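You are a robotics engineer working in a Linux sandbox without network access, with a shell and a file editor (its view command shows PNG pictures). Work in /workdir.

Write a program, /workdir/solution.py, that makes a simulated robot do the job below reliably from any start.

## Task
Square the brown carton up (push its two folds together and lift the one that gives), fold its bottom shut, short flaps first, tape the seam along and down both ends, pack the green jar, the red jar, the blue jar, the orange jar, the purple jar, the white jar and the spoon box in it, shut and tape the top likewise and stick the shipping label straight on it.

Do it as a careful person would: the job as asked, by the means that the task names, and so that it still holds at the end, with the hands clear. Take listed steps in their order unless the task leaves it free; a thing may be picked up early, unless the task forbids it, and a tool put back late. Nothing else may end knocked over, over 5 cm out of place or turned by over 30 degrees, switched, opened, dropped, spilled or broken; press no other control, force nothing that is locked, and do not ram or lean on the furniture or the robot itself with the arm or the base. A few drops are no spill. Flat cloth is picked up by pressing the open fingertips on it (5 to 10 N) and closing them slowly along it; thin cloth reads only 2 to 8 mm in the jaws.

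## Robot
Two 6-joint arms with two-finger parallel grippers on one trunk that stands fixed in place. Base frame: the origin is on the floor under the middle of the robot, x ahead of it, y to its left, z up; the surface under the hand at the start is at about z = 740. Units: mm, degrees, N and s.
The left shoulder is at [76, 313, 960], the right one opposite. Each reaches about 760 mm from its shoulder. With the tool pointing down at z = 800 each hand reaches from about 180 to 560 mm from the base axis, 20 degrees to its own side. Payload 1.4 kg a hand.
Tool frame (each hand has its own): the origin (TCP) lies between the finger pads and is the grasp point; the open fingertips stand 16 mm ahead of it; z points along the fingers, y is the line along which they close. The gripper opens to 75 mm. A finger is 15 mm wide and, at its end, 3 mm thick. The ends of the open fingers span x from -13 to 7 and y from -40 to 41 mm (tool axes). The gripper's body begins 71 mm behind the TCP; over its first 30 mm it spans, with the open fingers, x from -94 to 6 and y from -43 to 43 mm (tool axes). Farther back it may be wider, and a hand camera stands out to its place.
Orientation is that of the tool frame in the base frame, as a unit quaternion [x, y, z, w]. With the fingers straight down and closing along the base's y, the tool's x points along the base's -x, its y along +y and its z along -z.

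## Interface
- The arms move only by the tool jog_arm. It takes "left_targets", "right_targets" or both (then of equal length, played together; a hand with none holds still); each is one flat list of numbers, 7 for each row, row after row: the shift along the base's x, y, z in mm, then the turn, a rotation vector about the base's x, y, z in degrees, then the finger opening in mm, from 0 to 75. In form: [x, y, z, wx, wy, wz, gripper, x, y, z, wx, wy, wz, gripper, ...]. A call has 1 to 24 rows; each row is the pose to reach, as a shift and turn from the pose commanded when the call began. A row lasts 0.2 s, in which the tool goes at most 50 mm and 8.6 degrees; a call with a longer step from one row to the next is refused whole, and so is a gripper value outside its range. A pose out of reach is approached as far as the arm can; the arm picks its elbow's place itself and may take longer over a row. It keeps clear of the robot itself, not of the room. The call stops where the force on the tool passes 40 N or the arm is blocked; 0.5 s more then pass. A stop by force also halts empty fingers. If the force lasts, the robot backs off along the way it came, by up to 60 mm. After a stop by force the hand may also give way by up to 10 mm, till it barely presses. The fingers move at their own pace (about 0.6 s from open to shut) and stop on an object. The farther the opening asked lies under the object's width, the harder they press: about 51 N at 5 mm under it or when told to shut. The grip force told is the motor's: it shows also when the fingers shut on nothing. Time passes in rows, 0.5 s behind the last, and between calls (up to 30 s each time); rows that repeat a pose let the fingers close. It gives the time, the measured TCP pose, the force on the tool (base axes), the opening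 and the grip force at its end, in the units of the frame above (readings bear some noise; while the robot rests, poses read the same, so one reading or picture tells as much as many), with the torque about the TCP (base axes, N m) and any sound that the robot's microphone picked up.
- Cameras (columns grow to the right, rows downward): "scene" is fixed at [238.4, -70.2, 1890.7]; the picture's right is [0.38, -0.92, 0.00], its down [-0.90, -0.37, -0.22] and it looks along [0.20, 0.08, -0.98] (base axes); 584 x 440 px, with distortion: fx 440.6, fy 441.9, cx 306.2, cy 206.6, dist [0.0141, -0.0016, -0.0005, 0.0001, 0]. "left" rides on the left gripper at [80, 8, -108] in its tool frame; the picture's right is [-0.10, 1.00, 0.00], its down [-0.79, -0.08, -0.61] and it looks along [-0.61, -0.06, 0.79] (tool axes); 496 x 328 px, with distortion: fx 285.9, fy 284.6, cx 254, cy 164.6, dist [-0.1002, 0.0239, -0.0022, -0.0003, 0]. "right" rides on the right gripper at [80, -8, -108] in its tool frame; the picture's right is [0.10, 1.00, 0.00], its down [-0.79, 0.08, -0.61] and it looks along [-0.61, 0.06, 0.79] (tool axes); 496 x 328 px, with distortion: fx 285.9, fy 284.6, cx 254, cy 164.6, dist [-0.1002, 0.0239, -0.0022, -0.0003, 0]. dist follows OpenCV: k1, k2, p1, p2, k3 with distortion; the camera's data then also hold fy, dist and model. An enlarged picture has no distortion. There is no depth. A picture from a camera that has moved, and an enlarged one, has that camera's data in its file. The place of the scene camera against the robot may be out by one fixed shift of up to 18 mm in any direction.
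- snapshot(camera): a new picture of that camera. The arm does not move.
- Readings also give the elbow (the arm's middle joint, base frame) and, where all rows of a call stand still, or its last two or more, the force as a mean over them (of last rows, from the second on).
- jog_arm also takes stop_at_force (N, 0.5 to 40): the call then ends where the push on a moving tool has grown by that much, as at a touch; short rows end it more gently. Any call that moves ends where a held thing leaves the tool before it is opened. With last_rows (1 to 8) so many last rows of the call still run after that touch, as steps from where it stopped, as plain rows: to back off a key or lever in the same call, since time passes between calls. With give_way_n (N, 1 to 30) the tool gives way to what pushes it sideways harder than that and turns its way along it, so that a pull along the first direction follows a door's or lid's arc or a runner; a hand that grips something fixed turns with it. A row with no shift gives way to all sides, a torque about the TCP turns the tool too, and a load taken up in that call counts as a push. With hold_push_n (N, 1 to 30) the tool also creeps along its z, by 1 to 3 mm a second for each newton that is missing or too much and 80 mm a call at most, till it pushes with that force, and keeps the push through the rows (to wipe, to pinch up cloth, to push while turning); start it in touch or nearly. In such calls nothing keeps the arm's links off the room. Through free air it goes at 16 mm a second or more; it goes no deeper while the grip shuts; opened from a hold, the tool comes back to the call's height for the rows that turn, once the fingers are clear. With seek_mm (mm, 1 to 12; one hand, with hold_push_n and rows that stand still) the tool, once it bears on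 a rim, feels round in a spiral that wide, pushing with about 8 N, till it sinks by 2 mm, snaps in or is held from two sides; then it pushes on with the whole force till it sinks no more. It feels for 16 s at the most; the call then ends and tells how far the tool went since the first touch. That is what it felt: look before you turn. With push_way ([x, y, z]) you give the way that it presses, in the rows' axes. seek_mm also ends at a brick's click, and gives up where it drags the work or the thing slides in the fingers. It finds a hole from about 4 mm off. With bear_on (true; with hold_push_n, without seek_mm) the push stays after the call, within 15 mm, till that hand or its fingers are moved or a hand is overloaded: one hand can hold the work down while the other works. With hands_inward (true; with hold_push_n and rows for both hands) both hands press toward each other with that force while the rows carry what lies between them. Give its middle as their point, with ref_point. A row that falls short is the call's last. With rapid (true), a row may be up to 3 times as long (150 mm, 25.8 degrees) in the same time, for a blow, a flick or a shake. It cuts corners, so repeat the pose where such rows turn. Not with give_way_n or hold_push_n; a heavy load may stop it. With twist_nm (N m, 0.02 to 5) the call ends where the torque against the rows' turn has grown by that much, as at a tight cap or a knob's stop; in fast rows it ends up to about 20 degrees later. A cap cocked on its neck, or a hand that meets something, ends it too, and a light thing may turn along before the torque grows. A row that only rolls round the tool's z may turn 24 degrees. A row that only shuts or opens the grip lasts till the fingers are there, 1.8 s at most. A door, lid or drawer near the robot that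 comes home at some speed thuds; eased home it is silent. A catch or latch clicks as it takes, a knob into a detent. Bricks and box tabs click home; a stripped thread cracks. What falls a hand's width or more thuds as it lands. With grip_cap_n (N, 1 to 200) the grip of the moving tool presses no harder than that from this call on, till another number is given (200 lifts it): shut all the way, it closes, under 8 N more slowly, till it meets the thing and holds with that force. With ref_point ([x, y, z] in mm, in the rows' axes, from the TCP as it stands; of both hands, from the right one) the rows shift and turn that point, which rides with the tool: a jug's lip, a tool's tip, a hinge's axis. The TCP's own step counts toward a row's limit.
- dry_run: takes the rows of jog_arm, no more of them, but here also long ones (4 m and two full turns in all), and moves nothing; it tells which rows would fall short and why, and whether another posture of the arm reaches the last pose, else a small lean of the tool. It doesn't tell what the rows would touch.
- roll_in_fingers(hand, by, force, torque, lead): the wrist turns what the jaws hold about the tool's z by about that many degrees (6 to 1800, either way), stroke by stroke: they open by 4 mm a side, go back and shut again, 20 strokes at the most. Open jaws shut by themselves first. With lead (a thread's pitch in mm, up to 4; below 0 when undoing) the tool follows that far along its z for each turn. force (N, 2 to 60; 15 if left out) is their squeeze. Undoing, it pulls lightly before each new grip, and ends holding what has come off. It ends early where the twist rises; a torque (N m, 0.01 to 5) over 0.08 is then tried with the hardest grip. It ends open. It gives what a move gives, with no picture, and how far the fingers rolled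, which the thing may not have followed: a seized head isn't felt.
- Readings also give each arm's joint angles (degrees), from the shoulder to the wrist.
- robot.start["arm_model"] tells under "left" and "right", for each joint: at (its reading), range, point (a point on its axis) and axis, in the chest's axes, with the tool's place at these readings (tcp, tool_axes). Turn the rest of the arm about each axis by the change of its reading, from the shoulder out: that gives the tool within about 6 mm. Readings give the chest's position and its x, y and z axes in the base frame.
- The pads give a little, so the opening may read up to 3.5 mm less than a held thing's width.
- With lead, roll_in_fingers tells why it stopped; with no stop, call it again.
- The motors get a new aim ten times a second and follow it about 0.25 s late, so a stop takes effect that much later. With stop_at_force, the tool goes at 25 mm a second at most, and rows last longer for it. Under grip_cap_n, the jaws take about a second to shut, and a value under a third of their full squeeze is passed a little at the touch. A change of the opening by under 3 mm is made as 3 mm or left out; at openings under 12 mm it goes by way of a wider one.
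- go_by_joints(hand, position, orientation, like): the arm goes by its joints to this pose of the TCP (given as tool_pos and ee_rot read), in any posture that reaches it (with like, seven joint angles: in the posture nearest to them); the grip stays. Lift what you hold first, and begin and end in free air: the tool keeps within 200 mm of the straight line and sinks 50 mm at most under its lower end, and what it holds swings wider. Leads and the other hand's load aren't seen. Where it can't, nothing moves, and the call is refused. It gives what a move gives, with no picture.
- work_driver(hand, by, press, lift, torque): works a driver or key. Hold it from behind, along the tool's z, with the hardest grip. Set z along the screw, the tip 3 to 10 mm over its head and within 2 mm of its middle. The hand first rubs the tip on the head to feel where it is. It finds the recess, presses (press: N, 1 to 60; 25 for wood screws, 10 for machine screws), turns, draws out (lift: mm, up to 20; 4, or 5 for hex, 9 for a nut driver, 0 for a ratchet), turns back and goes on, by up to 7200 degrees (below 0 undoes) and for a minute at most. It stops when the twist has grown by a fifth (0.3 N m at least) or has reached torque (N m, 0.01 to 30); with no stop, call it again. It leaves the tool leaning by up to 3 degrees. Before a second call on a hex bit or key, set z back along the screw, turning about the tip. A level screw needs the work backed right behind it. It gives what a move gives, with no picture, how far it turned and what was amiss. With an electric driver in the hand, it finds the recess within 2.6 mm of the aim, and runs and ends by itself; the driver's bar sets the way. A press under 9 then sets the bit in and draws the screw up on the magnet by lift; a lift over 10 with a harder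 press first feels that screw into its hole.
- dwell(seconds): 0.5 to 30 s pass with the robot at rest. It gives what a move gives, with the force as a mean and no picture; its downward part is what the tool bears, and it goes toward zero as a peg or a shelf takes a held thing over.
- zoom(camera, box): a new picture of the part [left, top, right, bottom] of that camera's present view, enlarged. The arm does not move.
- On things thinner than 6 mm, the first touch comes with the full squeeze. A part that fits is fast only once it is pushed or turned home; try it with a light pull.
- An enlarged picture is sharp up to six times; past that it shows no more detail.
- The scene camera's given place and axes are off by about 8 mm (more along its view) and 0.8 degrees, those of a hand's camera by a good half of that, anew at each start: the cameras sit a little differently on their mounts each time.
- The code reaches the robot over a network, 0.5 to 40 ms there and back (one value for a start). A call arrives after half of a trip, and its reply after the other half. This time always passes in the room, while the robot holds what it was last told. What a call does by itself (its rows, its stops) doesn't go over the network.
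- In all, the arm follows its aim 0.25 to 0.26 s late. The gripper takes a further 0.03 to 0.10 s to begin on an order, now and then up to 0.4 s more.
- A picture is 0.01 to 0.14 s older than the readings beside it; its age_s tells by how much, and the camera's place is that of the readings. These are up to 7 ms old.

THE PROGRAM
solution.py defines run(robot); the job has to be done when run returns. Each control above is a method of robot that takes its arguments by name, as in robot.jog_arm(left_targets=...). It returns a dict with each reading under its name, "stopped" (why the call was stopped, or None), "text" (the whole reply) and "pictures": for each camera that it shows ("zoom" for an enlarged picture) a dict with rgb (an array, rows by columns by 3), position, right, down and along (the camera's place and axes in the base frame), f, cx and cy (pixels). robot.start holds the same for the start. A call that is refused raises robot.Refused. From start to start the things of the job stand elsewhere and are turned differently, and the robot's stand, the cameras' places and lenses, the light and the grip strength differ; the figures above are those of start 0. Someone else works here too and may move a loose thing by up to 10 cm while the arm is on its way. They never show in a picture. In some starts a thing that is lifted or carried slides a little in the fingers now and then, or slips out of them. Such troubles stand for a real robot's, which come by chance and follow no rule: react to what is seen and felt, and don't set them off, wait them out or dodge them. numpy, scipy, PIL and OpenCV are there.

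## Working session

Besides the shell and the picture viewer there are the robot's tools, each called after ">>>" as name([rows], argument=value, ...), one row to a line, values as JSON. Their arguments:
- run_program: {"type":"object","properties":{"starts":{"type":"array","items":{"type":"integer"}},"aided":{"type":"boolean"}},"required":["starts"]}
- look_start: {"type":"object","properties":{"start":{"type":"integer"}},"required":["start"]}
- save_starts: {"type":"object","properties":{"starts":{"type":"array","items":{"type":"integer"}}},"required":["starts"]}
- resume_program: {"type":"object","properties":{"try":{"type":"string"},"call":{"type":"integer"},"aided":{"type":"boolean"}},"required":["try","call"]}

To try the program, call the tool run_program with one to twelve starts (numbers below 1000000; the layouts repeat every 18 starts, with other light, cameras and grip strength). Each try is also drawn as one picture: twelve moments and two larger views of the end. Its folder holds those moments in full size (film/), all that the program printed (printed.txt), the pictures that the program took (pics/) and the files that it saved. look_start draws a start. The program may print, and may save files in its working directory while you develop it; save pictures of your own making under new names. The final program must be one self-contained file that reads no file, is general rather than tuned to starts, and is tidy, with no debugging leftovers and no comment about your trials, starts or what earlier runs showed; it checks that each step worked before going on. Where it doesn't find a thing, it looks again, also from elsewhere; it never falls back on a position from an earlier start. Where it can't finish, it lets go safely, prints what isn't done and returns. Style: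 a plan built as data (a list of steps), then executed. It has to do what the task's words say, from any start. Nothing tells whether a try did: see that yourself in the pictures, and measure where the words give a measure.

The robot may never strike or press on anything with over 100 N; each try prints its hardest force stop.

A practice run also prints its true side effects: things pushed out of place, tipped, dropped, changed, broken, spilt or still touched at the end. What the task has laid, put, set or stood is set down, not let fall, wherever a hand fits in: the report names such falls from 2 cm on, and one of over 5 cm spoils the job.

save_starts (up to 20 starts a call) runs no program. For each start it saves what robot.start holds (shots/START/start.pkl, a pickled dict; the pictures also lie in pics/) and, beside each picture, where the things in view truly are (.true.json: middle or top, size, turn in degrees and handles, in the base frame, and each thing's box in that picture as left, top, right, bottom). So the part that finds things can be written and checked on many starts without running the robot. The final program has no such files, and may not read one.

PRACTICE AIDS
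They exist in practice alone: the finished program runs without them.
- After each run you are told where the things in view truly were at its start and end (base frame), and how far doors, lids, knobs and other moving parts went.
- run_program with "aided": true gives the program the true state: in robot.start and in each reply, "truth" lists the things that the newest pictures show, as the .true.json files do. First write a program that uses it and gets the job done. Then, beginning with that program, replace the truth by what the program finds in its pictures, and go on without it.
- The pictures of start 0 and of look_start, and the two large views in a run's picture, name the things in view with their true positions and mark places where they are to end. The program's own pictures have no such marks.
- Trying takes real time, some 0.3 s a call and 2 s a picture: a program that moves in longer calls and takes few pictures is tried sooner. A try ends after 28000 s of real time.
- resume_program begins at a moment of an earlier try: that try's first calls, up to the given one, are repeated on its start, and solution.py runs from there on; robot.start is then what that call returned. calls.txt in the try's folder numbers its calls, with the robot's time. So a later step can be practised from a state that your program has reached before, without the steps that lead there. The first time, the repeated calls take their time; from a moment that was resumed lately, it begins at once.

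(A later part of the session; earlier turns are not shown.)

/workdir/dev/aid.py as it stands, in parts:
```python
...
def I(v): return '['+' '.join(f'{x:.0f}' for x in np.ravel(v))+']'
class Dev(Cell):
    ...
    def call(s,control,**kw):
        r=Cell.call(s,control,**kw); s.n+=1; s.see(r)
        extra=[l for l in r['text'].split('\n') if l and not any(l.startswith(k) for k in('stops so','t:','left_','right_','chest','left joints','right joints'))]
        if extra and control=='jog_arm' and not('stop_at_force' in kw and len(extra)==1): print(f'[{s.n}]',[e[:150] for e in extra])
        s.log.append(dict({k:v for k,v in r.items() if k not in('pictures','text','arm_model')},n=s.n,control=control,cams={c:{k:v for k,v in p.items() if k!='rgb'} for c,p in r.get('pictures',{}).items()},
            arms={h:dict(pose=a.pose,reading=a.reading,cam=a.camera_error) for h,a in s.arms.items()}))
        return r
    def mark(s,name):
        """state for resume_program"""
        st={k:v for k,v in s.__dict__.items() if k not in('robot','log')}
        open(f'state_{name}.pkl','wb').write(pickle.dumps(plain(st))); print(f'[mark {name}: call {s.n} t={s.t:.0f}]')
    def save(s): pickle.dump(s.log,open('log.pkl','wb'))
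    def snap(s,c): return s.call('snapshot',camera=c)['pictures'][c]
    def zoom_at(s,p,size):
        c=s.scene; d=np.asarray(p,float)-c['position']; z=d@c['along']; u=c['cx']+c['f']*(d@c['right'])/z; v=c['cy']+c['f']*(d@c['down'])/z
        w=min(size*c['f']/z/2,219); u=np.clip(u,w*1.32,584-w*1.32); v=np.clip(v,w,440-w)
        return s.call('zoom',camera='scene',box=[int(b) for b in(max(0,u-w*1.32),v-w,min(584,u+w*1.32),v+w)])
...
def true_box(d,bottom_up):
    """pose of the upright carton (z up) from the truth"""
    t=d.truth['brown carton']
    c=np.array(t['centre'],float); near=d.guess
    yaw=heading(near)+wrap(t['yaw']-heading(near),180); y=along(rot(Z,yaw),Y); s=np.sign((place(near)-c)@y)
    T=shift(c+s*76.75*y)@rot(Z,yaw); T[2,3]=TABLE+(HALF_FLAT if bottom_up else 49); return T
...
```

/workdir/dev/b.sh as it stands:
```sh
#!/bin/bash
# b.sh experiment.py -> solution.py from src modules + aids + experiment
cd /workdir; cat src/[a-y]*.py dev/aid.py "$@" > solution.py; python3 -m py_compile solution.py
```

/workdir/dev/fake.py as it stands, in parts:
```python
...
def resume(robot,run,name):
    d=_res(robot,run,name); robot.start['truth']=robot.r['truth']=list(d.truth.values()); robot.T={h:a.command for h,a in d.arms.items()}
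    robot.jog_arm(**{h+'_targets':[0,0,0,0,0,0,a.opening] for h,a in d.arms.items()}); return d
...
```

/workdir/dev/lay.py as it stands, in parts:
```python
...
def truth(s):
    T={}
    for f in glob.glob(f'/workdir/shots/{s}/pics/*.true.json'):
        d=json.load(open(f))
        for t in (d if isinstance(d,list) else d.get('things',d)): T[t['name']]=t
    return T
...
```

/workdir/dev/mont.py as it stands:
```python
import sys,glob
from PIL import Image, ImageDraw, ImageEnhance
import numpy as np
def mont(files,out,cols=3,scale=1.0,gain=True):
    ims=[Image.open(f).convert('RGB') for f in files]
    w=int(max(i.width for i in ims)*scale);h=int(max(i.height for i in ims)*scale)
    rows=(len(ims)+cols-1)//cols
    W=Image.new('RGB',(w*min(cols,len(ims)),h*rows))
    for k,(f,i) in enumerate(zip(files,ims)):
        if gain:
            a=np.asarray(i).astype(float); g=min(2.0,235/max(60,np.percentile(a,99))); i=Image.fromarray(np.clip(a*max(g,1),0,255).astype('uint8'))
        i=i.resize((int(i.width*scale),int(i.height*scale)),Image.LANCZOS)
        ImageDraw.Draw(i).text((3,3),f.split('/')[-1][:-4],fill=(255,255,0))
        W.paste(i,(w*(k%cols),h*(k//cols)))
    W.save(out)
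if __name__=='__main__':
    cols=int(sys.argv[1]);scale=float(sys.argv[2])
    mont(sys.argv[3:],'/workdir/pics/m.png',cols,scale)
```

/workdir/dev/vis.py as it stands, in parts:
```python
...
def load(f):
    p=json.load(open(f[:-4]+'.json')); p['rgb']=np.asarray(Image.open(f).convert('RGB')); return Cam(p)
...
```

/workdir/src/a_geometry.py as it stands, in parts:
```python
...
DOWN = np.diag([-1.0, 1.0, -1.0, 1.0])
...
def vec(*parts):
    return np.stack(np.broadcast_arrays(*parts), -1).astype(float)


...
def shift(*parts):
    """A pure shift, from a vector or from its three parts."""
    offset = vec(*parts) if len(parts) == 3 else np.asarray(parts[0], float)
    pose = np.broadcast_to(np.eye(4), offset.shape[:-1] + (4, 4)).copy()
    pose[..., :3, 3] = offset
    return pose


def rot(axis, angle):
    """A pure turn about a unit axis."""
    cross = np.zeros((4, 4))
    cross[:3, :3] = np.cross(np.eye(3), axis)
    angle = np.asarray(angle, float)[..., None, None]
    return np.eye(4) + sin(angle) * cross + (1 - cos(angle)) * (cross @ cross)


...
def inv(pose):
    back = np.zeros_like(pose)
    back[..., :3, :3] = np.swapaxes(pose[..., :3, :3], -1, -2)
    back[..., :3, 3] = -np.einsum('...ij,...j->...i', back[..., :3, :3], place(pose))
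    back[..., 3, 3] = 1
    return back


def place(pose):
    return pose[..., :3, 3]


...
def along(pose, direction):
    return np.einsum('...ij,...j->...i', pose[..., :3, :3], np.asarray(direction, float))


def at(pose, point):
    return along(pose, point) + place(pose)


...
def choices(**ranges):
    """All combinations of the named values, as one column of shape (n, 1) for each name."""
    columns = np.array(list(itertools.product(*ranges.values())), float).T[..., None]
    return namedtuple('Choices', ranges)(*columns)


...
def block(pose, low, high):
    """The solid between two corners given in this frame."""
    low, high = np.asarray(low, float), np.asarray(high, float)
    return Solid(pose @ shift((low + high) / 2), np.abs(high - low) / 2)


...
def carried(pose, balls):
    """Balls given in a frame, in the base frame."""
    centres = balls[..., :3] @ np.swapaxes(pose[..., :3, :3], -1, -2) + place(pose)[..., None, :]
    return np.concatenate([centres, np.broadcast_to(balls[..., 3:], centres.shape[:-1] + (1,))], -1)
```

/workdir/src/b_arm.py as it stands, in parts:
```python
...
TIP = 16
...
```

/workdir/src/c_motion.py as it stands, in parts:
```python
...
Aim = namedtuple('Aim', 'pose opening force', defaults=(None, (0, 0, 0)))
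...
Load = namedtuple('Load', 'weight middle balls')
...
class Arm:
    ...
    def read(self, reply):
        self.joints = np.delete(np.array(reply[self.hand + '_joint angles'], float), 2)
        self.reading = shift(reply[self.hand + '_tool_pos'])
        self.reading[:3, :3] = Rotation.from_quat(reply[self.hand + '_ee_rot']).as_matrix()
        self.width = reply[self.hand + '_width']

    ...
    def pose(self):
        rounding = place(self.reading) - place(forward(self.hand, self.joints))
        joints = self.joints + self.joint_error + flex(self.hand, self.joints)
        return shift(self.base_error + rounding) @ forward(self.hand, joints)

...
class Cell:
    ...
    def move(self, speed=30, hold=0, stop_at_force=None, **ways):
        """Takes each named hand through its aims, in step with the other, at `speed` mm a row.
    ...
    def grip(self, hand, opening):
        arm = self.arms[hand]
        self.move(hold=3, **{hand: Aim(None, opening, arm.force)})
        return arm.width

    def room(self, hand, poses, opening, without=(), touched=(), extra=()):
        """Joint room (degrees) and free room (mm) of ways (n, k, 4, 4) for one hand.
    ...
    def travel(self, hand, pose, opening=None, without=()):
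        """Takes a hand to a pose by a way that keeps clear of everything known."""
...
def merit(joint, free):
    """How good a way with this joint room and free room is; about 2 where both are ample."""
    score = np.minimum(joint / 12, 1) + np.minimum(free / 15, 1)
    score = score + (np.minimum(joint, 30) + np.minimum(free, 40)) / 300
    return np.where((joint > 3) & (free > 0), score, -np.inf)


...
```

View /workdir/pics/m.png

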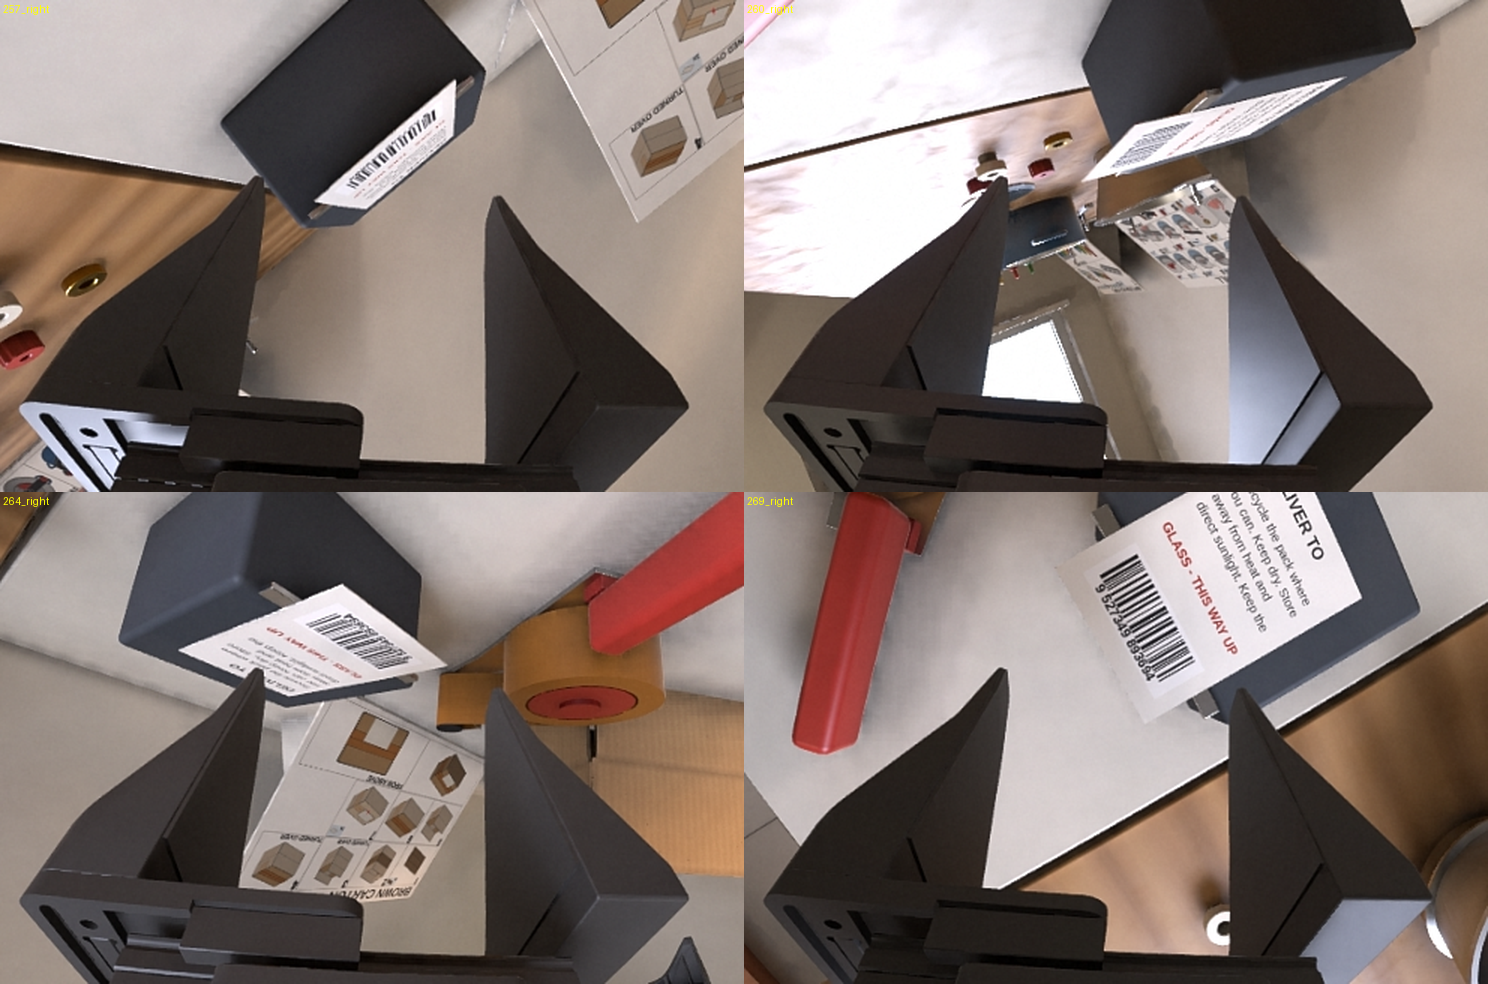

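```bash
cd /workdir; python3 - <<'E'
import pickle
L=pickle.load(open('runs/036_start6/log.pkl','rb'))
S={}
for r in L:
    for t in r.get('truth',[]): S[t['name']]=t
print(S['label feeder'], S.get('laundry basket'))
E
cat > src/p_label.py <<'E'
# ---------------------------------------------------------------------------------------------
# The label. Its frame lies in its middle, x along it from the free end toward the feeder.
# ---------------------------------------------------------------------------------------------

LABEL_LONG, LABEL_WIDE, LABEL_LEVEL = 114, 76, 75


def feeder_solids(label):
    return [block(label, (-30, -54, -LABEL_LEVEL), (82, 54, -1))]


def label_grasps():
    """Tool poses, in the label's frame, that pinch its free end."""
    c = choices(y=(-26, 0, 26), swing=range(-60, 61, 15), dip=(0, 10, 20, 30, 40), roll=(-90, 90))
    return c, (shift(13 - LABEL_LONG / 2, c.y, 0) @ rot(Z, c.swing) @ rot(Y, c.dip - 90) @ rot(Z, c.roll)
               @ DOWN @ shift(0, 0, -TIP))
E
cat > dev/x8.py <<'E'
def run(robot):
    d=resume(robot,'035','taped'); L,R=d.arms['left'],d.arms['right']
    try:
        lab=shift(483,-465,815); d.things['feeder']=feeder_solids(lab); box=true_box(d,1); seam=box@shift(0,0,49)
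        c,g=label_grasps(); back=shift(0,0,vec(-40,-20,0))
        j,f=d.room('right',lab@g@back,20,without=['feeder'],touched=d.things['feeder']); m=merit(j,f); out=[]
        for side in(1,-1):
            for turn in (0,180):
                j2,f2=d.room('right',shift(0,0,vec(40,6))@seam@shift(0,33*side,0)@rot(Z,turn)@g,10,without=['carton'],touched=d.things['carton'][4:]+[block(seam,(-113,-78,-90),(113,78,0))])
                mm=m+merit(j2,f2)
                for n in np.argsort(-mm+c.dip.ravel()/100)[:4]: print(side,turn,n,[int(v[n,0]) for v in c],I((j[n],f[n],j2[n],f2[n])),mm[n].round(2))
    finally: d.save()
E
dev/b.sh dev/x8.py; time python3 dev/fake.py 6 | cut -c1-150
```

```text
{'name': 'label feeder', 'centre': [509.0, -465.0, 777.0], 'size': [120.0, 118.0, 75.0], 'yaw': -90.0, 'tilt': 0, 'foot_top_z': [740.0, 815.0]} {'name': 'laundry basket', 'centre': [438.0, 475.0, 772.0], 'size': [210.0, 280.0, 65.0], 'yaw': -90.0, 'tilt': 0, 'foot_top_z': [740.0, 805.0]}
1 0 18 [-26, -45, 40, -90] [16 69 35 29] 4.38
1 0 28 [-26, -30, 40, -90] [21 71 13 30] 4.34
1 0 118 [0, -30, 40, -90] [18 59 13 30] 4.33
1 0 108 [0, -45, 40, -90] [11 58 34 30] 4.32
1 180 268 [26, 60, 40, -90] [18 19 6 30] 3.74
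1 180 178 [0, 60, 40, -90] [11 19 6 30] 3.58
1 180 266 [26, 60, 30, -90] [9 7 9 15] 3.08
1 180 250 [26, 45, 0, -90] [-39 -99 -27 -99] -inf
-1 0 18 [-26, -45, 40, -90] [16 69 28 29] 4.38
-1 0 208 [26, -30, 40, -90] [15 52 12 30] 4.32
-1 0 108 [0, -45, 40, -90] [11 58 32 29] 4.32
-1 0 16 [-26, -45, 30, -90] [12 45 27 12] 4.13
-1 180 268 [26, 60, 40, -90] [18 19 6 29] 3.78
-1 180 178 [0, 60, 40, -90] [11 19 6 29] 3.63
-1 180 266 [26, 60, 30, -90] [9 7 10 12] 2.98
-1 180 250 [26, 45, 0, -90] [-39 -99 -12 -99] -inf
real	0m1.862s
user	0m0.916s
sys	0m0.078s
```

```bash
cd /workdir; sed -i 's/(-30, -54, -LABEL_LEVEL), (82, 54, -1)/(-33, -60, -LABEL_LEVEL), (85, 60, -1)/' src/p_label.py; cat > dev/x8.py <<'E'
def run(robot):
    d=resume(robot,'035','taped'); L,R=d.arms['left'],d.arms['right']
    try:
        lab=shift(483,-465,815); d.things['feeder']=feeder_solids(lab); box=true_box(d,1); seam=box@shift(0,0,49)
        c,G=label_grasps(); g=G[106,0]; print([int(v[106,0]) for v in c]); P=lab@g
        def show(tag,size=200):
            r=d.call('dwell',seconds=.6); d.zoom_at(at(R.pose,(0,0,40)),size); d.snap('right'); t=d.truth['shipping label']; print(tag,t['centre'],t['yaw'],t['tilt'],t['foot_top_z'],'' if t['name'] in d.fresh else 'STALE','model',I(place(R.pose@inv(g))),r['right_mean force'],r['right_width'])
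        d.travel('right',P@shift(0,0,-45),24); d.move(speed=10,hold=1,right=Aim(P)); show('at')
        d.grip('right',0); show('shut'); d.mark('pinch')
        d.move(speed=6,hold=1,right=Aim(shift(-15,0,12)@P)); show('pull')
        d.move(speed=10,hold=1,right=Aim(shift(-40,0,70)@P)); show('up'); d.mark('label')
    finally: d.save()
E
dev/b.sh dev/x8.py; time python3 dev/fake.py 6 | cut -c1-150 | head -2
```

```text
[0, -45, 30, -90]
at [483.0, -465.0, 815.0] -90.0 0 [814.0, 816.0]  model [483 -465 815] [0, 0, 0] 24.0
real	0m1.392s
user	0m1.401s
sys	0m0.172s
```

>>> resume_program(try="035_start6", call=207, aided=true)

```text
start 6: the program ran to its end; ended at 369 s after 17 calls; force stops 0; side effects: parcel label is still touched; picture: runs/037_start6/film.png
truly, at the start (base frame, mm): brown carton middle [373.0, 5.0, 742.0], turned -90.0 degrees; green jar middle [244.0, 161.0, 768.0], turned 162.0 degrees; brown carton inside top [333.0, 5.0, 818.0], turned -90.0 degrees; red jar middle [242.0, 236.0, 768.0], turned 97.0 degrees; blue jar middle [449.0, 180.0, 768.0], turned 134.0 degrees; orange jar middle [317.0, 239.0, 768.0], turned -89.0 degrees; purple jar middle [575.0, 93.0, 768.0], turned -171.0 degrees; white jar middle [446.0, 279.0, 768.0], turned -28.0 degrees; spoon box middle [600.0, 204.0, 756.0], turned 100.0 degrees; shipping label middle [483.0, -465.0, 815.0], turned -90.0 degrees; brown carton front bottom flap middle [289.0, 5.0, 742.0], turned to 0.0 degrees (shut 90.0, open 0.0); brown carton left bottom flap middle [293.0, 40.0, 748.0], turned to 0.0 degrees (shut 90.0, open 0.0); brown carton back bottom flap middle [289.0, -145.0, 751.0], turned to 0.0 degrees (shut 90.0, open 0.0); brown carton left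 wall middle [373.0, 40.0, 748.0], turned to 2.0 degrees (shut 90.0, open 0.0); brown carton back wall middle [373.0, -145.0, 751.0], turned to 178.0 degrees (shut 90.0, open 0.0); brown carton right bottom flap middle [293.0, -180.0, 744.0], turned to -0.0 degrees (shut 90.0, open 0.0)
truly, at the end (base frame, mm): brown carton middle [323.0, -128.0, 861.0], turned -44.0 degrees; brown carton inside top [376.0, -73.0, 901.0], turned -44.0 degrees; blue jar middle [449.0, 180.0, 768.0], turned 134.0 degrees; orange jar middle [317.0, 239.0, 768.0], turned -89.0 degrees; purple jar middle [575.0, 93.0, 768.0], turned -171.0 degrees; white jar middle [446.0, 279.0, 768.0], turned -28.0 degrees; spoon box middle [600.0, 204.0, 756.0], turned 100.0 degrees; shipping label middle [436.0, -460.0, 860.0], turned -95.0 degrees; label feeder middle [509.0, -465.0, 777.0], turned -90.0 degrees; red tape gun middle [375.0, -319.0, 769.0], turned 42.0 degrees; bearing bush middle [408.0, -660.0, 749.0], turned -90.0 degrees; thrust washer middle [473.0, -660.0, 743.0], turned -90.0 degrees; brown carton right wall middle [457.0, -150.0, 861.0], turned to 89.6 degrees (shut 90.0, open 0.0); thumb nut middle [403.0, -730.0, 747.0], turned -90.0 degrees; red baby shorts middle [434.0, 470.0, 768.0], its own corners (two of the hem, then the upper outer ends) [[416.0, 415.0, 745.0], [380.0, 486.0, 745.0], [438.0, 509.0, 745.0], [470.0, 514.0, 746.0]], the middle of its top edge [425.0, 547.0, 773.0], 33% lying open; thumb nut middle [468.0, -730.0, 747.0], turned -90.0 degrees
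truly, parts that move: brown carton front bottom flap turns from 90 (shut) to 0 (open) degrees: 0 at the start, 0 to 90.3 on the way, 90.3 at the end; brown carton left bottom flap turns from 90 (shut) to 0 (open) degrees: 0 at the start, 0 to 0 on the way, 0 at the end; brown carton back bottom flap turns from 90 (shut) to 0 (open) degrees: 0 at the start, 0 to 0 on the way, 0 at the end; brown carton left wall turns from 90 (shut) to 0 (open) degrees: 2 at the start, 2 to 2 on the way, 2 at the end; brown carton back wall turns from 90 (shut) to 0 (open) degrees: 178 at the start, 178 to 178 on the way, 178 at the end; brown carton right bottom flap turns from 90 (shut) to 0 (open) degrees: -0 at the start, -0 to 91 on the way, 91 at the end; brown carton right wall turns from 90 (shut) to 0 (open) degrees: 89.6 at the start, 89.6 to 89.6 on the way, 89.6 at the end; brown carton right top flap turns from 90 (shut) to 0 (open) degrees: -0 at the start, -0 to -0 on the way, -0 at the end
[0, -45, 30, -90]
at [483.0, -465.0, 815.0] -90.0 0 [814.0, 816.0]  model [483 -465 815] [-0.11, 0.23, -0.54] 23.8
shut [490.0, -472.0, 830.0] -94.0 20 [815.0, 844.0]  model [489 -468 830] [-1.32, 0.68, 3.43] 0.2
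[mark pinch: call 216 t=363]
pull [471.0, -469.0, 830.0] -94.0 21 [815.0, 846.0]  model [470 -465 831] [0.69, 0.34, -1.1] 0.2
up [436.0, -460.0, 860.0] -95.0 40 [818.0, 901.0]  model [443 -465 886] [1.16, -0.13, -0.46] 0.2
[mark label: call 224 t=369]
```

```bash
cd /workdir; python3 dev/mont.py 4 0.68 $(ls runs/037_start6/pics/*.png | grep -v /000_ | tail -8)
```

```text
(no output)
```

View /workdir/pics/m.png

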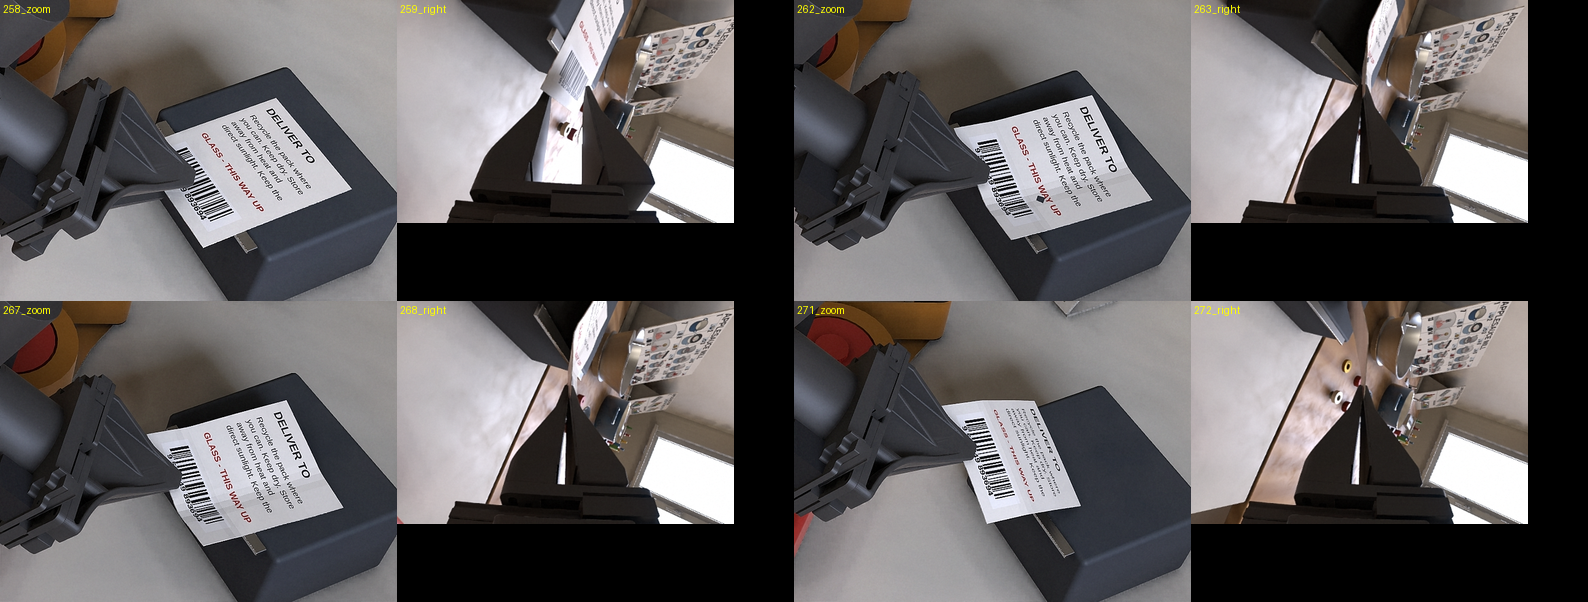

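```bash
cd /workdir; python3 - <<'E'
s=open('src/p_label.py').read()
i=s.index('def label_grasps')
s=s[:i]+'''def label_pinches():
    """Tool poses that pinch the label's free end, in a frame on the line across the pinch."""
    c = choices(y=(-20, 0, 20), swing=range(-60, 61, 15), dip=(10, 20, 30, 40), roll=(-90, 90))
    return c, rot(Y, c.dip) @ shift(0, c.y, 0) @ rot(Z, c.swing) @ rot(Y, -90) @ rot(Z, c.roll) @ DOWN @ shift(0, 0, -TIP)
'''
open('src/p_label.py','w').write(s)
E
cat > dev/x8.py <<'E'
def run(robot):
    d=resume(robot,'035','taped'); L,R=d.arms['left'],d.arms['right']
    try:
        lab=shift(483,-465,815); d.things['feeder']=feeder_solids(lab); box=true_box(d,1); seam=box@shift(0,0,49); top=[block(seam,(-113,-78,-90),(113,78,0))]
        c,G=label_pinches(); line=shift(13-57,0,0); goal=seam@shift(0,33,0)
        j,f=d.room('right',lab@line@G@shift(0,0,vec(-40,-20,0)),20,without=['feeder'],touched=d.things['feeder'])
        h=vec(85,60,40,22,7); lay=goal@shift(57-np.sqrt(101**2-np.minimum(h,60)**2),0,h)
        j2,f2=d.room('right',lay@G,10,without=['carton'],touched=top); m=merit(j,f)+merit(j2,f2)-c.dip.ravel()/100-np.abs(c.swing.ravel())/200
        n=m.argmax(); print([int(v[n,0]) for v in c],I((j[n],f[n],j2[n],f2[n]))); g=G[n,0]; P=lab@line@g; W=lay@g
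        def show(tag,size=200):
            r=d.call('dwell',seconds=.6); d.zoom_at(at(R.pose,(0,0,40)),size); t=d.truth['shipping label']; print(tag,t['centre'],I(at(inv(seam),t['centre'])),t['yaw'],t['tilt'],t['foot_top_z'],'' if t['name'] in d.fresh else 'STALE',r['right_mean force'],r['right_width'])
        d.travel('right',P@shift(0,0,-45),24); d.move(speed=10,hold=1,right=Aim(P))
        d.grip('right',0); show('shut')
        d.move(speed=10,hold=1,right=[Aim(shift(-5,0,12)@P),Aim(shift(-30,0,100)@P)]); show('up')
        R.load=Load(0,0*Z,carried(inv(g)@rot(Y,c.dip[n,0]+10),np.array([(x,y,0,15) for x in(20,55,90) for y in(-28,28)],float)))
        d.travel('right',W[0]); show('over'); d.mark('label')
        d.move(speed=8,hold=1,right=Aim(W[1])); show('touch')
        d.move(speed=6,hold=1,right=[Aim(w) for w in W[2:]]); show('laid'); d.mark('lay')
        d.grip('right',8); show('open')
        d.move(speed=6,hold=1,right=Aim(shift(along(goal,(-25,0,4)))@W[-1])); show('out')
        d.move(speed=15,hold=1,right=Aim(shift(along(goal,(-60,0,50)))@W[-1])); show('away',300); d.mark('away')
    finally: d.save()
E
dev/b.sh dev/x8.py; time python3 dev/fake.py 6 | cut -c1-150 | head -2
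```

```text
[20, -30, 40, -90] [13 41 15 33]
shut [483.0, -465.0, 815.0] [-349 208 -94] -90.0 0 [814.0, 816.0]  [0, 0, 0] 0.0
real	0m4.394s
user	0m3.130s
sys	0m0.366s
```

>>> resume_program(try="035_start6", call=207, aided=true)

```text
start 6: the program crashed; ended at 358 s after 3 calls; force stops 1, the hardest at 54 N; side effects: parcel label is still touched; picture: runs/038_start6/film.png
truly, at the start (base frame, mm): brown carton middle [373.0, 5.0, 742.0], turned -90.0 degrees; green jar middle [244.0, 161.0, 768.0], turned 162.0 degrees; brown carton inside top [333.0, 5.0, 818.0], turned -90.0 degrees; red jar middle [242.0, 236.0, 768.0], turned 97.0 degrees; blue jar middle [449.0, 180.0, 768.0], turned 134.0 degrees; orange jar middle [317.0, 239.0, 768.0], turned -89.0 degrees; purple jar middle [575.0, 93.0, 768.0], turned -171.0 degrees; white jar middle [446.0, 279.0, 768.0], turned -28.0 degrees; spoon box middle [600.0, 204.0, 756.0], turned 100.0 degrees; shipping label middle [483.0, -465.0, 815.0], turned -90.0 degrees; brown carton front bottom flap middle [289.0, 5.0, 742.0], turned to 0.0 degrees (shut 90.0, open 0.0); brown carton left bottom flap middle [293.0, 40.0, 748.0], turned to 0.0 degrees (shut 90.0, open 0.0); brown carton back bottom flap middle [289.0, -145.0, 751.0], turned to 0.0 degrees (shut 90.0, open 0.0); brown carton left wall middle [373.0, 40.0, 748.0], turned to 2.0 degrees (shut 90.0, open 0.0); brown carton back wall middle [373.0, -145.0, 751.0], turned to 178.0 degrees (shut 90.0, open 0.0); brown carton right bottom flap middle [293.0, -180.0, 744.0], turned to -0.0 degrees (shut 90.0, open 0.0)
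truly, at the end (base frame, mm): brown carton middle [323.0, -128.0, 861.0], turned -44.0 degrees; green jar middle [244.0, 161.0, 768.0], turned 162.0 degrees; blue jar middle [449.0, 180.0, 768.0], turned 134.0 degrees; purple jar middle [575.0, 93.0, 768.0], turned -171.0 degrees; white jar middle [446.0, 279.0, 768.0], turned -28.0 degrees; spoon box middle [600.0, 204.0, 756.0], turned 100.0 degrees; shipping label middle [491.0, -467.0, 826.0], turned -90.0 degrees; label feeder middle [509.0, -465.0, 777.0], turned -90.0 degrees; red tape gun middle [375.0, -319.0, 769.0], turned 42.0 degrees; bearing bush middle [408.0, -660.0, 749.0], turned -90.0 degrees; thrust washer middle [473.0, -660.0, 743.0], turned -90.0 degrees; brown carton right wall middle [457.0, -150.0, 861.0], turned to 89.6 degrees (shut 90.0, open 0.0); brown carton right top flap middle [457.0, -151.0, 782.0], turned to -0.0 degrees (shut 90.0, open 0.0); thumb nut middle [403.0, -730.0, 747.0], turned -90.0 degrees; thumb nut middle [468.0, -730.0, 747.0], turned -90.0 degrees; red baby shorts middle [434.0, 470.0, 768.0], its own corners (two of the hem, then the upper outer ends) [[416.0, 415.0, 745.0], [380.0, 486.0, 745.0], [438.0, 509.0, 745.0], [470.0, 514.0, 746.0]], the middle of its top edge [425.0, 547.0, 773.0], 33% lying open
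truly, parts that move: brown carton front bottom flap turns from 90 (shut) to 0 (open) degrees: 0 at the start, 0 to 90.3 on the way, 90.3 at the end; brown carton left bottom flap turns from 90 (shut) to 0 (open) degrees: 0 at the start, 0 to 0 on the way, 0 at the end; brown carton back bottom flap turns from 90 (shut) to 0 (open) degrees: 0 at the start, 0 to 0 on the way, 0 at the end; brown carton left wall turns from 90 (shut) to 0 (open) degrees: 2 at the start, 2 to 2 on the way, 2 at the end; brown carton back wall turns from 90 (shut) to 0 (open) degrees: 178 at the start, 178 to 178 on the way, 178 at the end; brown carton right bottom flap turns from 90 (shut) to 0 (open) degrees: -0 at the start, -0 to 91 on the way, 91 at the end; brown carton right wall turns from 90 (shut) to 0 (open) degrees: 89.6 at the start, 89.6 to 89.6 on the way, 89.6 at the end; brown carton right top flap turns from 90 (shut) to 0 (open) degrees: -0 at the start, -0 to -0 on the way, -0 at the end
[20, -30, 40, -90] [13 41 15 33]
[210] ['stopped in row 2 (right hand): the force on the tool passed its limit at 54 N (the readings are from after the stop); the commanded pose is now the me']
Traceback (most recent call last):
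  File "solution.py", line 1066, in run
    d.grip('right',0); show('shut')
    ~~~~~~^^^^^^^^^^^
  File "solution.py", line 461, in grip
    self.move(hold=3, **{hand: Aim(None, opening, arm.force)})
    ~~~~~~~~~^^^^^^^^^^^^^^^^^^^^^^^^^^^^^^^^^^^^^^^^^^^^^^^^^
  File "solution.py", line 411, in move
    return self.play(rows + rows[-1:] * hold, stop_at_force)
           ~~~~~~~~~^^^^^^^^^^^^^^^^^^^^^^^^^^^^^^^^^^^^^^^^
  File "solution.py", line 442, in play
    raise Trouble(reply['stopped'] or 'an arm fell short of its aim')
<run_path>.Trouble: stopped in row 2 (right hand): the force on the tool passed its limit at 54 N (the readings are from after the stop); the commanded pose is now the measured one
```

```bash
cd /workdir; python3 dev/mont.py 4 0.68 $(ls runs/038_start6/pics/*.png | grep -v /000_ | tail -8)
```

```text
ls: cannot access 'runs/038_start6/pics/*.png': No such file or directory
Traceback (most recent call last):
  File "/workdir/dev/mont.py", line 18, in <module>
    mont(sys.argv[3:],'/workdir/pics/m.png',cols,scale)
    ~~~~^^^^^^^^^^^^^^^^^^^^^^^^^^^^^^^^^^^^^^^^^^^^^^^
  File "/workdir/dev/mont.py", line 6, in mont
    w=int(max(i.width for i in ims)*scale);h=int(max(i.height for i in ims)*scale)
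          ~~~^^^^^^^^^^^^^^^^^^^^^^
ValueError: max() iterable argument is empty
```

View /workdir/pics/m.png

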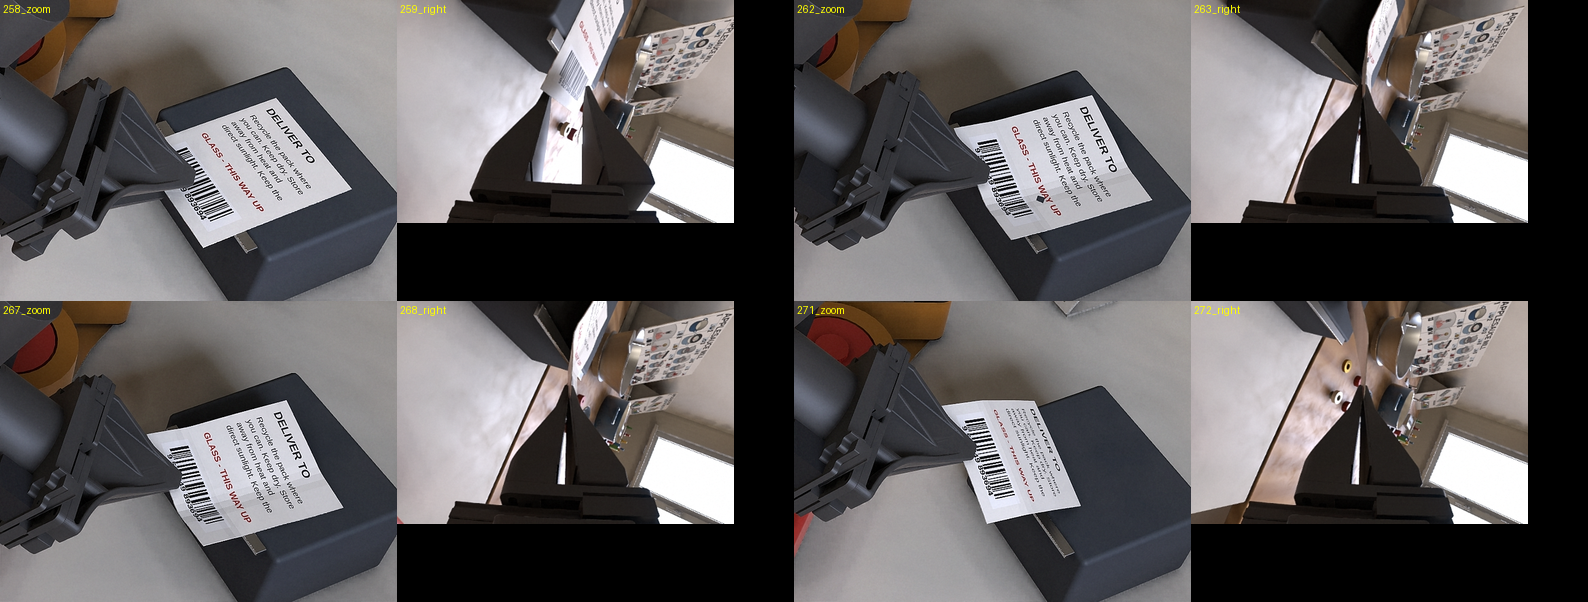

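```bash
cd /workdir; python3 - <<'E'
s=open('src/p_label.py').read()
s=s.replace('in a frame on the line across the pinch','in a frame on the line where that end bends').replace("shift(0, c.y, 0) @ rot(Z, c.swing)","shift(-16, c.y, 0) @ rot(Z, c.swing)")
open('src/p_label.py','w').write(s)
s=open('dev/x8.py').read()
s=s.replace("line=shift(13-57,0,0)","line=shift(28-57,0,2)").replace("h=vec(85,60,40,22,7); lay=goal@shift(57-np.sqrt(101**2-np.minimum(h,60)**2),0,h)","h=vec(80,55,36,18,2); lay=goal@shift(57-np.sqrt(86**2-np.minimum(h,55)**2),0,h)").replace("c.dip.ravel()/100","c.dip.ravel()/40")
s=s.replace("d.travel('right',P@shift(0,0,-45),24); d.move(speed=10,hold=1,right=Aim(P))","Q=shift(0,0,815-at(P,TIP*Z)[2])@P; d.travel('right',shift(-35,0,0)@Q,26); d.move(speed=10,hold=1,right=[Aim(Q),Aim(P)])")
open('dev/x8.py','w').write(s)
E
dev/b.sh dev/x8.py; time python3 dev/fake.py 6 | cut -c1-150 | head -2
```

```text
[20, -30, 40, -90] [14 53 14 36]
shut [483.0, -465.0, 815.0] [-349 208 -94] -90.0 0 [814.0, 816.0]  [0, 0, 0] 0.0
real	0m6.192s
user	0m4.477s
sys	0m0.471s
```

>>> resume_program(try="035_start6", call=207, aided=true)

```text
start 6: the program ran to its end; ended at 391 s after 27 calls; force stops 0; side effects: none; picture: runs/039_start6/film.png
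truly, at the start (base frame, mm): brown carton middle [373.0, 5.0, 742.0], turned -90.0 degrees; green jar middle [244.0, 161.0, 768.0], turned 162.0 degrees; brown carton inside top [333.0, 5.0, 818.0], turned -90.0 degrees; red jar middle [242.0, 236.0, 768.0], turned 97.0 degrees; blue jar middle [449.0, 180.0, 768.0], turned 134.0 degrees; orange jar middle [317.0, 239.0, 768.0], turned -89.0 degrees; purple jar middle [575.0, 93.0, 768.0], turned -171.0 degrees; white jar middle [446.0, 279.0, 768.0], turned -28.0 degrees; spoon box middle [600.0, 204.0, 756.0], turned 100.0 degrees; shipping label middle [483.0, -465.0, 815.0], turned -90.0 degrees; brown carton front bottom flap middle [289.0, 5.0, 742.0], turned to 0.0 degrees (shut 90.0, open 0.0); brown carton left bottom flap middle [293.0, 40.0, 748.0], turned to 0.0 degrees (shut 90.0, open 0.0); brown carton back bottom flap middle [289.0, -145.0, 751.0], turned to 0.0 degrees (shut 90.0, open 0.0); brown carton left wall middle [373.0, 40.0, 748.0], turned to 2.0 degrees (shut 90.0, open 0.0); brown carton back wall middle [373.0, -145.0, 751.0], turned to 178.0 degrees (shut 90.0, open 0.0); brown carton right bottom flap middle [293.0, -180.0, 744.0], turned to -0.0 degrees (shut 90.0, open 0.0)
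truly, at the end (base frame, mm): brown carton middle [380.0, -208.0, 861.0], turned -21.0 degrees; green jar middle [244.0, 161.0, 768.0], turned 162.0 degrees; brown carton inside top [407.0, -136.0, 901.0], turned -21.0 degrees; red jar middle [242.0, 236.0, 768.0], turned 97.0 degrees; blue jar middle [449.0, 180.0, 768.0], turned 134.0 degrees; purple jar middle [575.0, 93.0, 768.0], turned -171.0 degrees; white jar middle [446.0, 279.0, 768.0], turned -28.0 degrees; spoon box middle [600.0, 204.0, 756.0], turned 100.0 degrees; shipping label middle [395.0, -164.0, 909.0], turned 69.0 degrees; brown carton front bottom flap middle [393.0, -172.0, 907.0], turned to 90.3 degrees (shut 90.0, open 0.0); brown carton right bottom flap middle [476.0, -162.0, 903.0], turned to 90.0 degrees (shut 90.0, open 0.0); brown carton back bottom flap middle [421.0, -100.0, 907.0], turned to 90.3 degrees (shut 90.0, open 0.0); brown carton left bottom flap middle [338.0, -110.0, 903.0], turned to 90.0 degrees (shut 90.0, open 0.0); brown carton right wall middle [512.0, -175.0, 861.0], turned to 89.6 degrees (shut 90.0, open 0.0); brown carton back wall middle [434.0, -64.0, 861.0], turned to 90.4 degrees (shut 90.0, open 0.0); brown carton left wall middle [302.0, -97.0, 861.0], turned to 89.6 degrees (shut 90.0, open 0.0)
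truly, parts that move: brown carton front bottom flap turns from 90 (shut) to 0 (open) degrees: 0 at the start, 0 to 90.3 on the way, 90.3 at the end; brown carton left bottom flap turns from 90 (shut) to 0 (open) degrees: 0 at the start, 0 to 91.1 on the way, 90 at the end; brown carton back bottom flap turns from 90 (shut) to 0 (open) degrees: 0 at the start, 0 to 90.4 on the way, 90.3 at the end; brown carton left wall turns from 90 (shut) to 0 (open) degrees: 2 at the start, 2 to 89.6 on the way, 89.6 at the end; brown carton back wall turns from 90 (shut) to 0 (open) degrees: 178 at the start, 90.4 to 178 on the way, 90.4 at the end; brown carton right bottom flap turns from 90 (shut) to 0 (open) degrees: -0 at the start, -0 to 91 on the way, 90 at the end; brown carton right wall turns from 90 (shut) to 0 (open) degrees: 89.6 at the start, 89.6 to 89.6 on the way, 89.6 at the end; brown carton right top flap turns from 90 (shut) to 0 (open) degrees: -0 at the start, -0 to -0 on the way, -0 at the end
[20, -30, 40, -90] [14 53 14 36]
shut [487.0, -465.0, 827.0] [-352 205 -82] -90.0 0 [815.0, 839.0]  [0.67, -0.67, 0.26] 0.2
up [437.0, -464.0, 889.0] [-315 239 -20] -96.0 51 [843.0, 934.0]  [0.39, -0.01, -0.72] 0.2
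over [347.0, -93.0, 962.0] [7 35 52] 39.0 53 [916.0, 1007.0]  [-0.62, 0.06, 0.06] 0.2
[mark label: call 219 t=376]
touch [343.0, -85.0, 945.0] [15 32 36] 44.0 41 [908.0, 982.0]  [0.38, -0.01, 0.41] 0.2
laid [350.0, -91.0, 921.0] [6 31 12] 45.0 0 [909.0, 934.0]  [0.51, -0.62, 3.52] 0.2
[mark lay: call 225 t=383]
open [351.0, -91.0, 918.0] [6 31 8] 45.0 0 [909.0, 928.0]  [0.09, -0.48, 0.76] 8.2
out [366.0, -112.0, 920.0] [-20 35 10] 51.0 0 [909.0, 932.0]  [0.29, 0.03, -0.24] 8.2
away [395.0, -164.0, 909.0] [-77 53 -0] 69.0 1 [909.0, 910.0]  [-2.04, 0.93, -0.67] 8.2
[mark away: call 234 t=391]
```

```bash
cd /workdir; rm pics/m.png; python3 dev/mont.py 4 0.68 $(ls runs/039_start6/pics/*.png | grep -v /000_ | tail -8)
```

```text
(no output)
```

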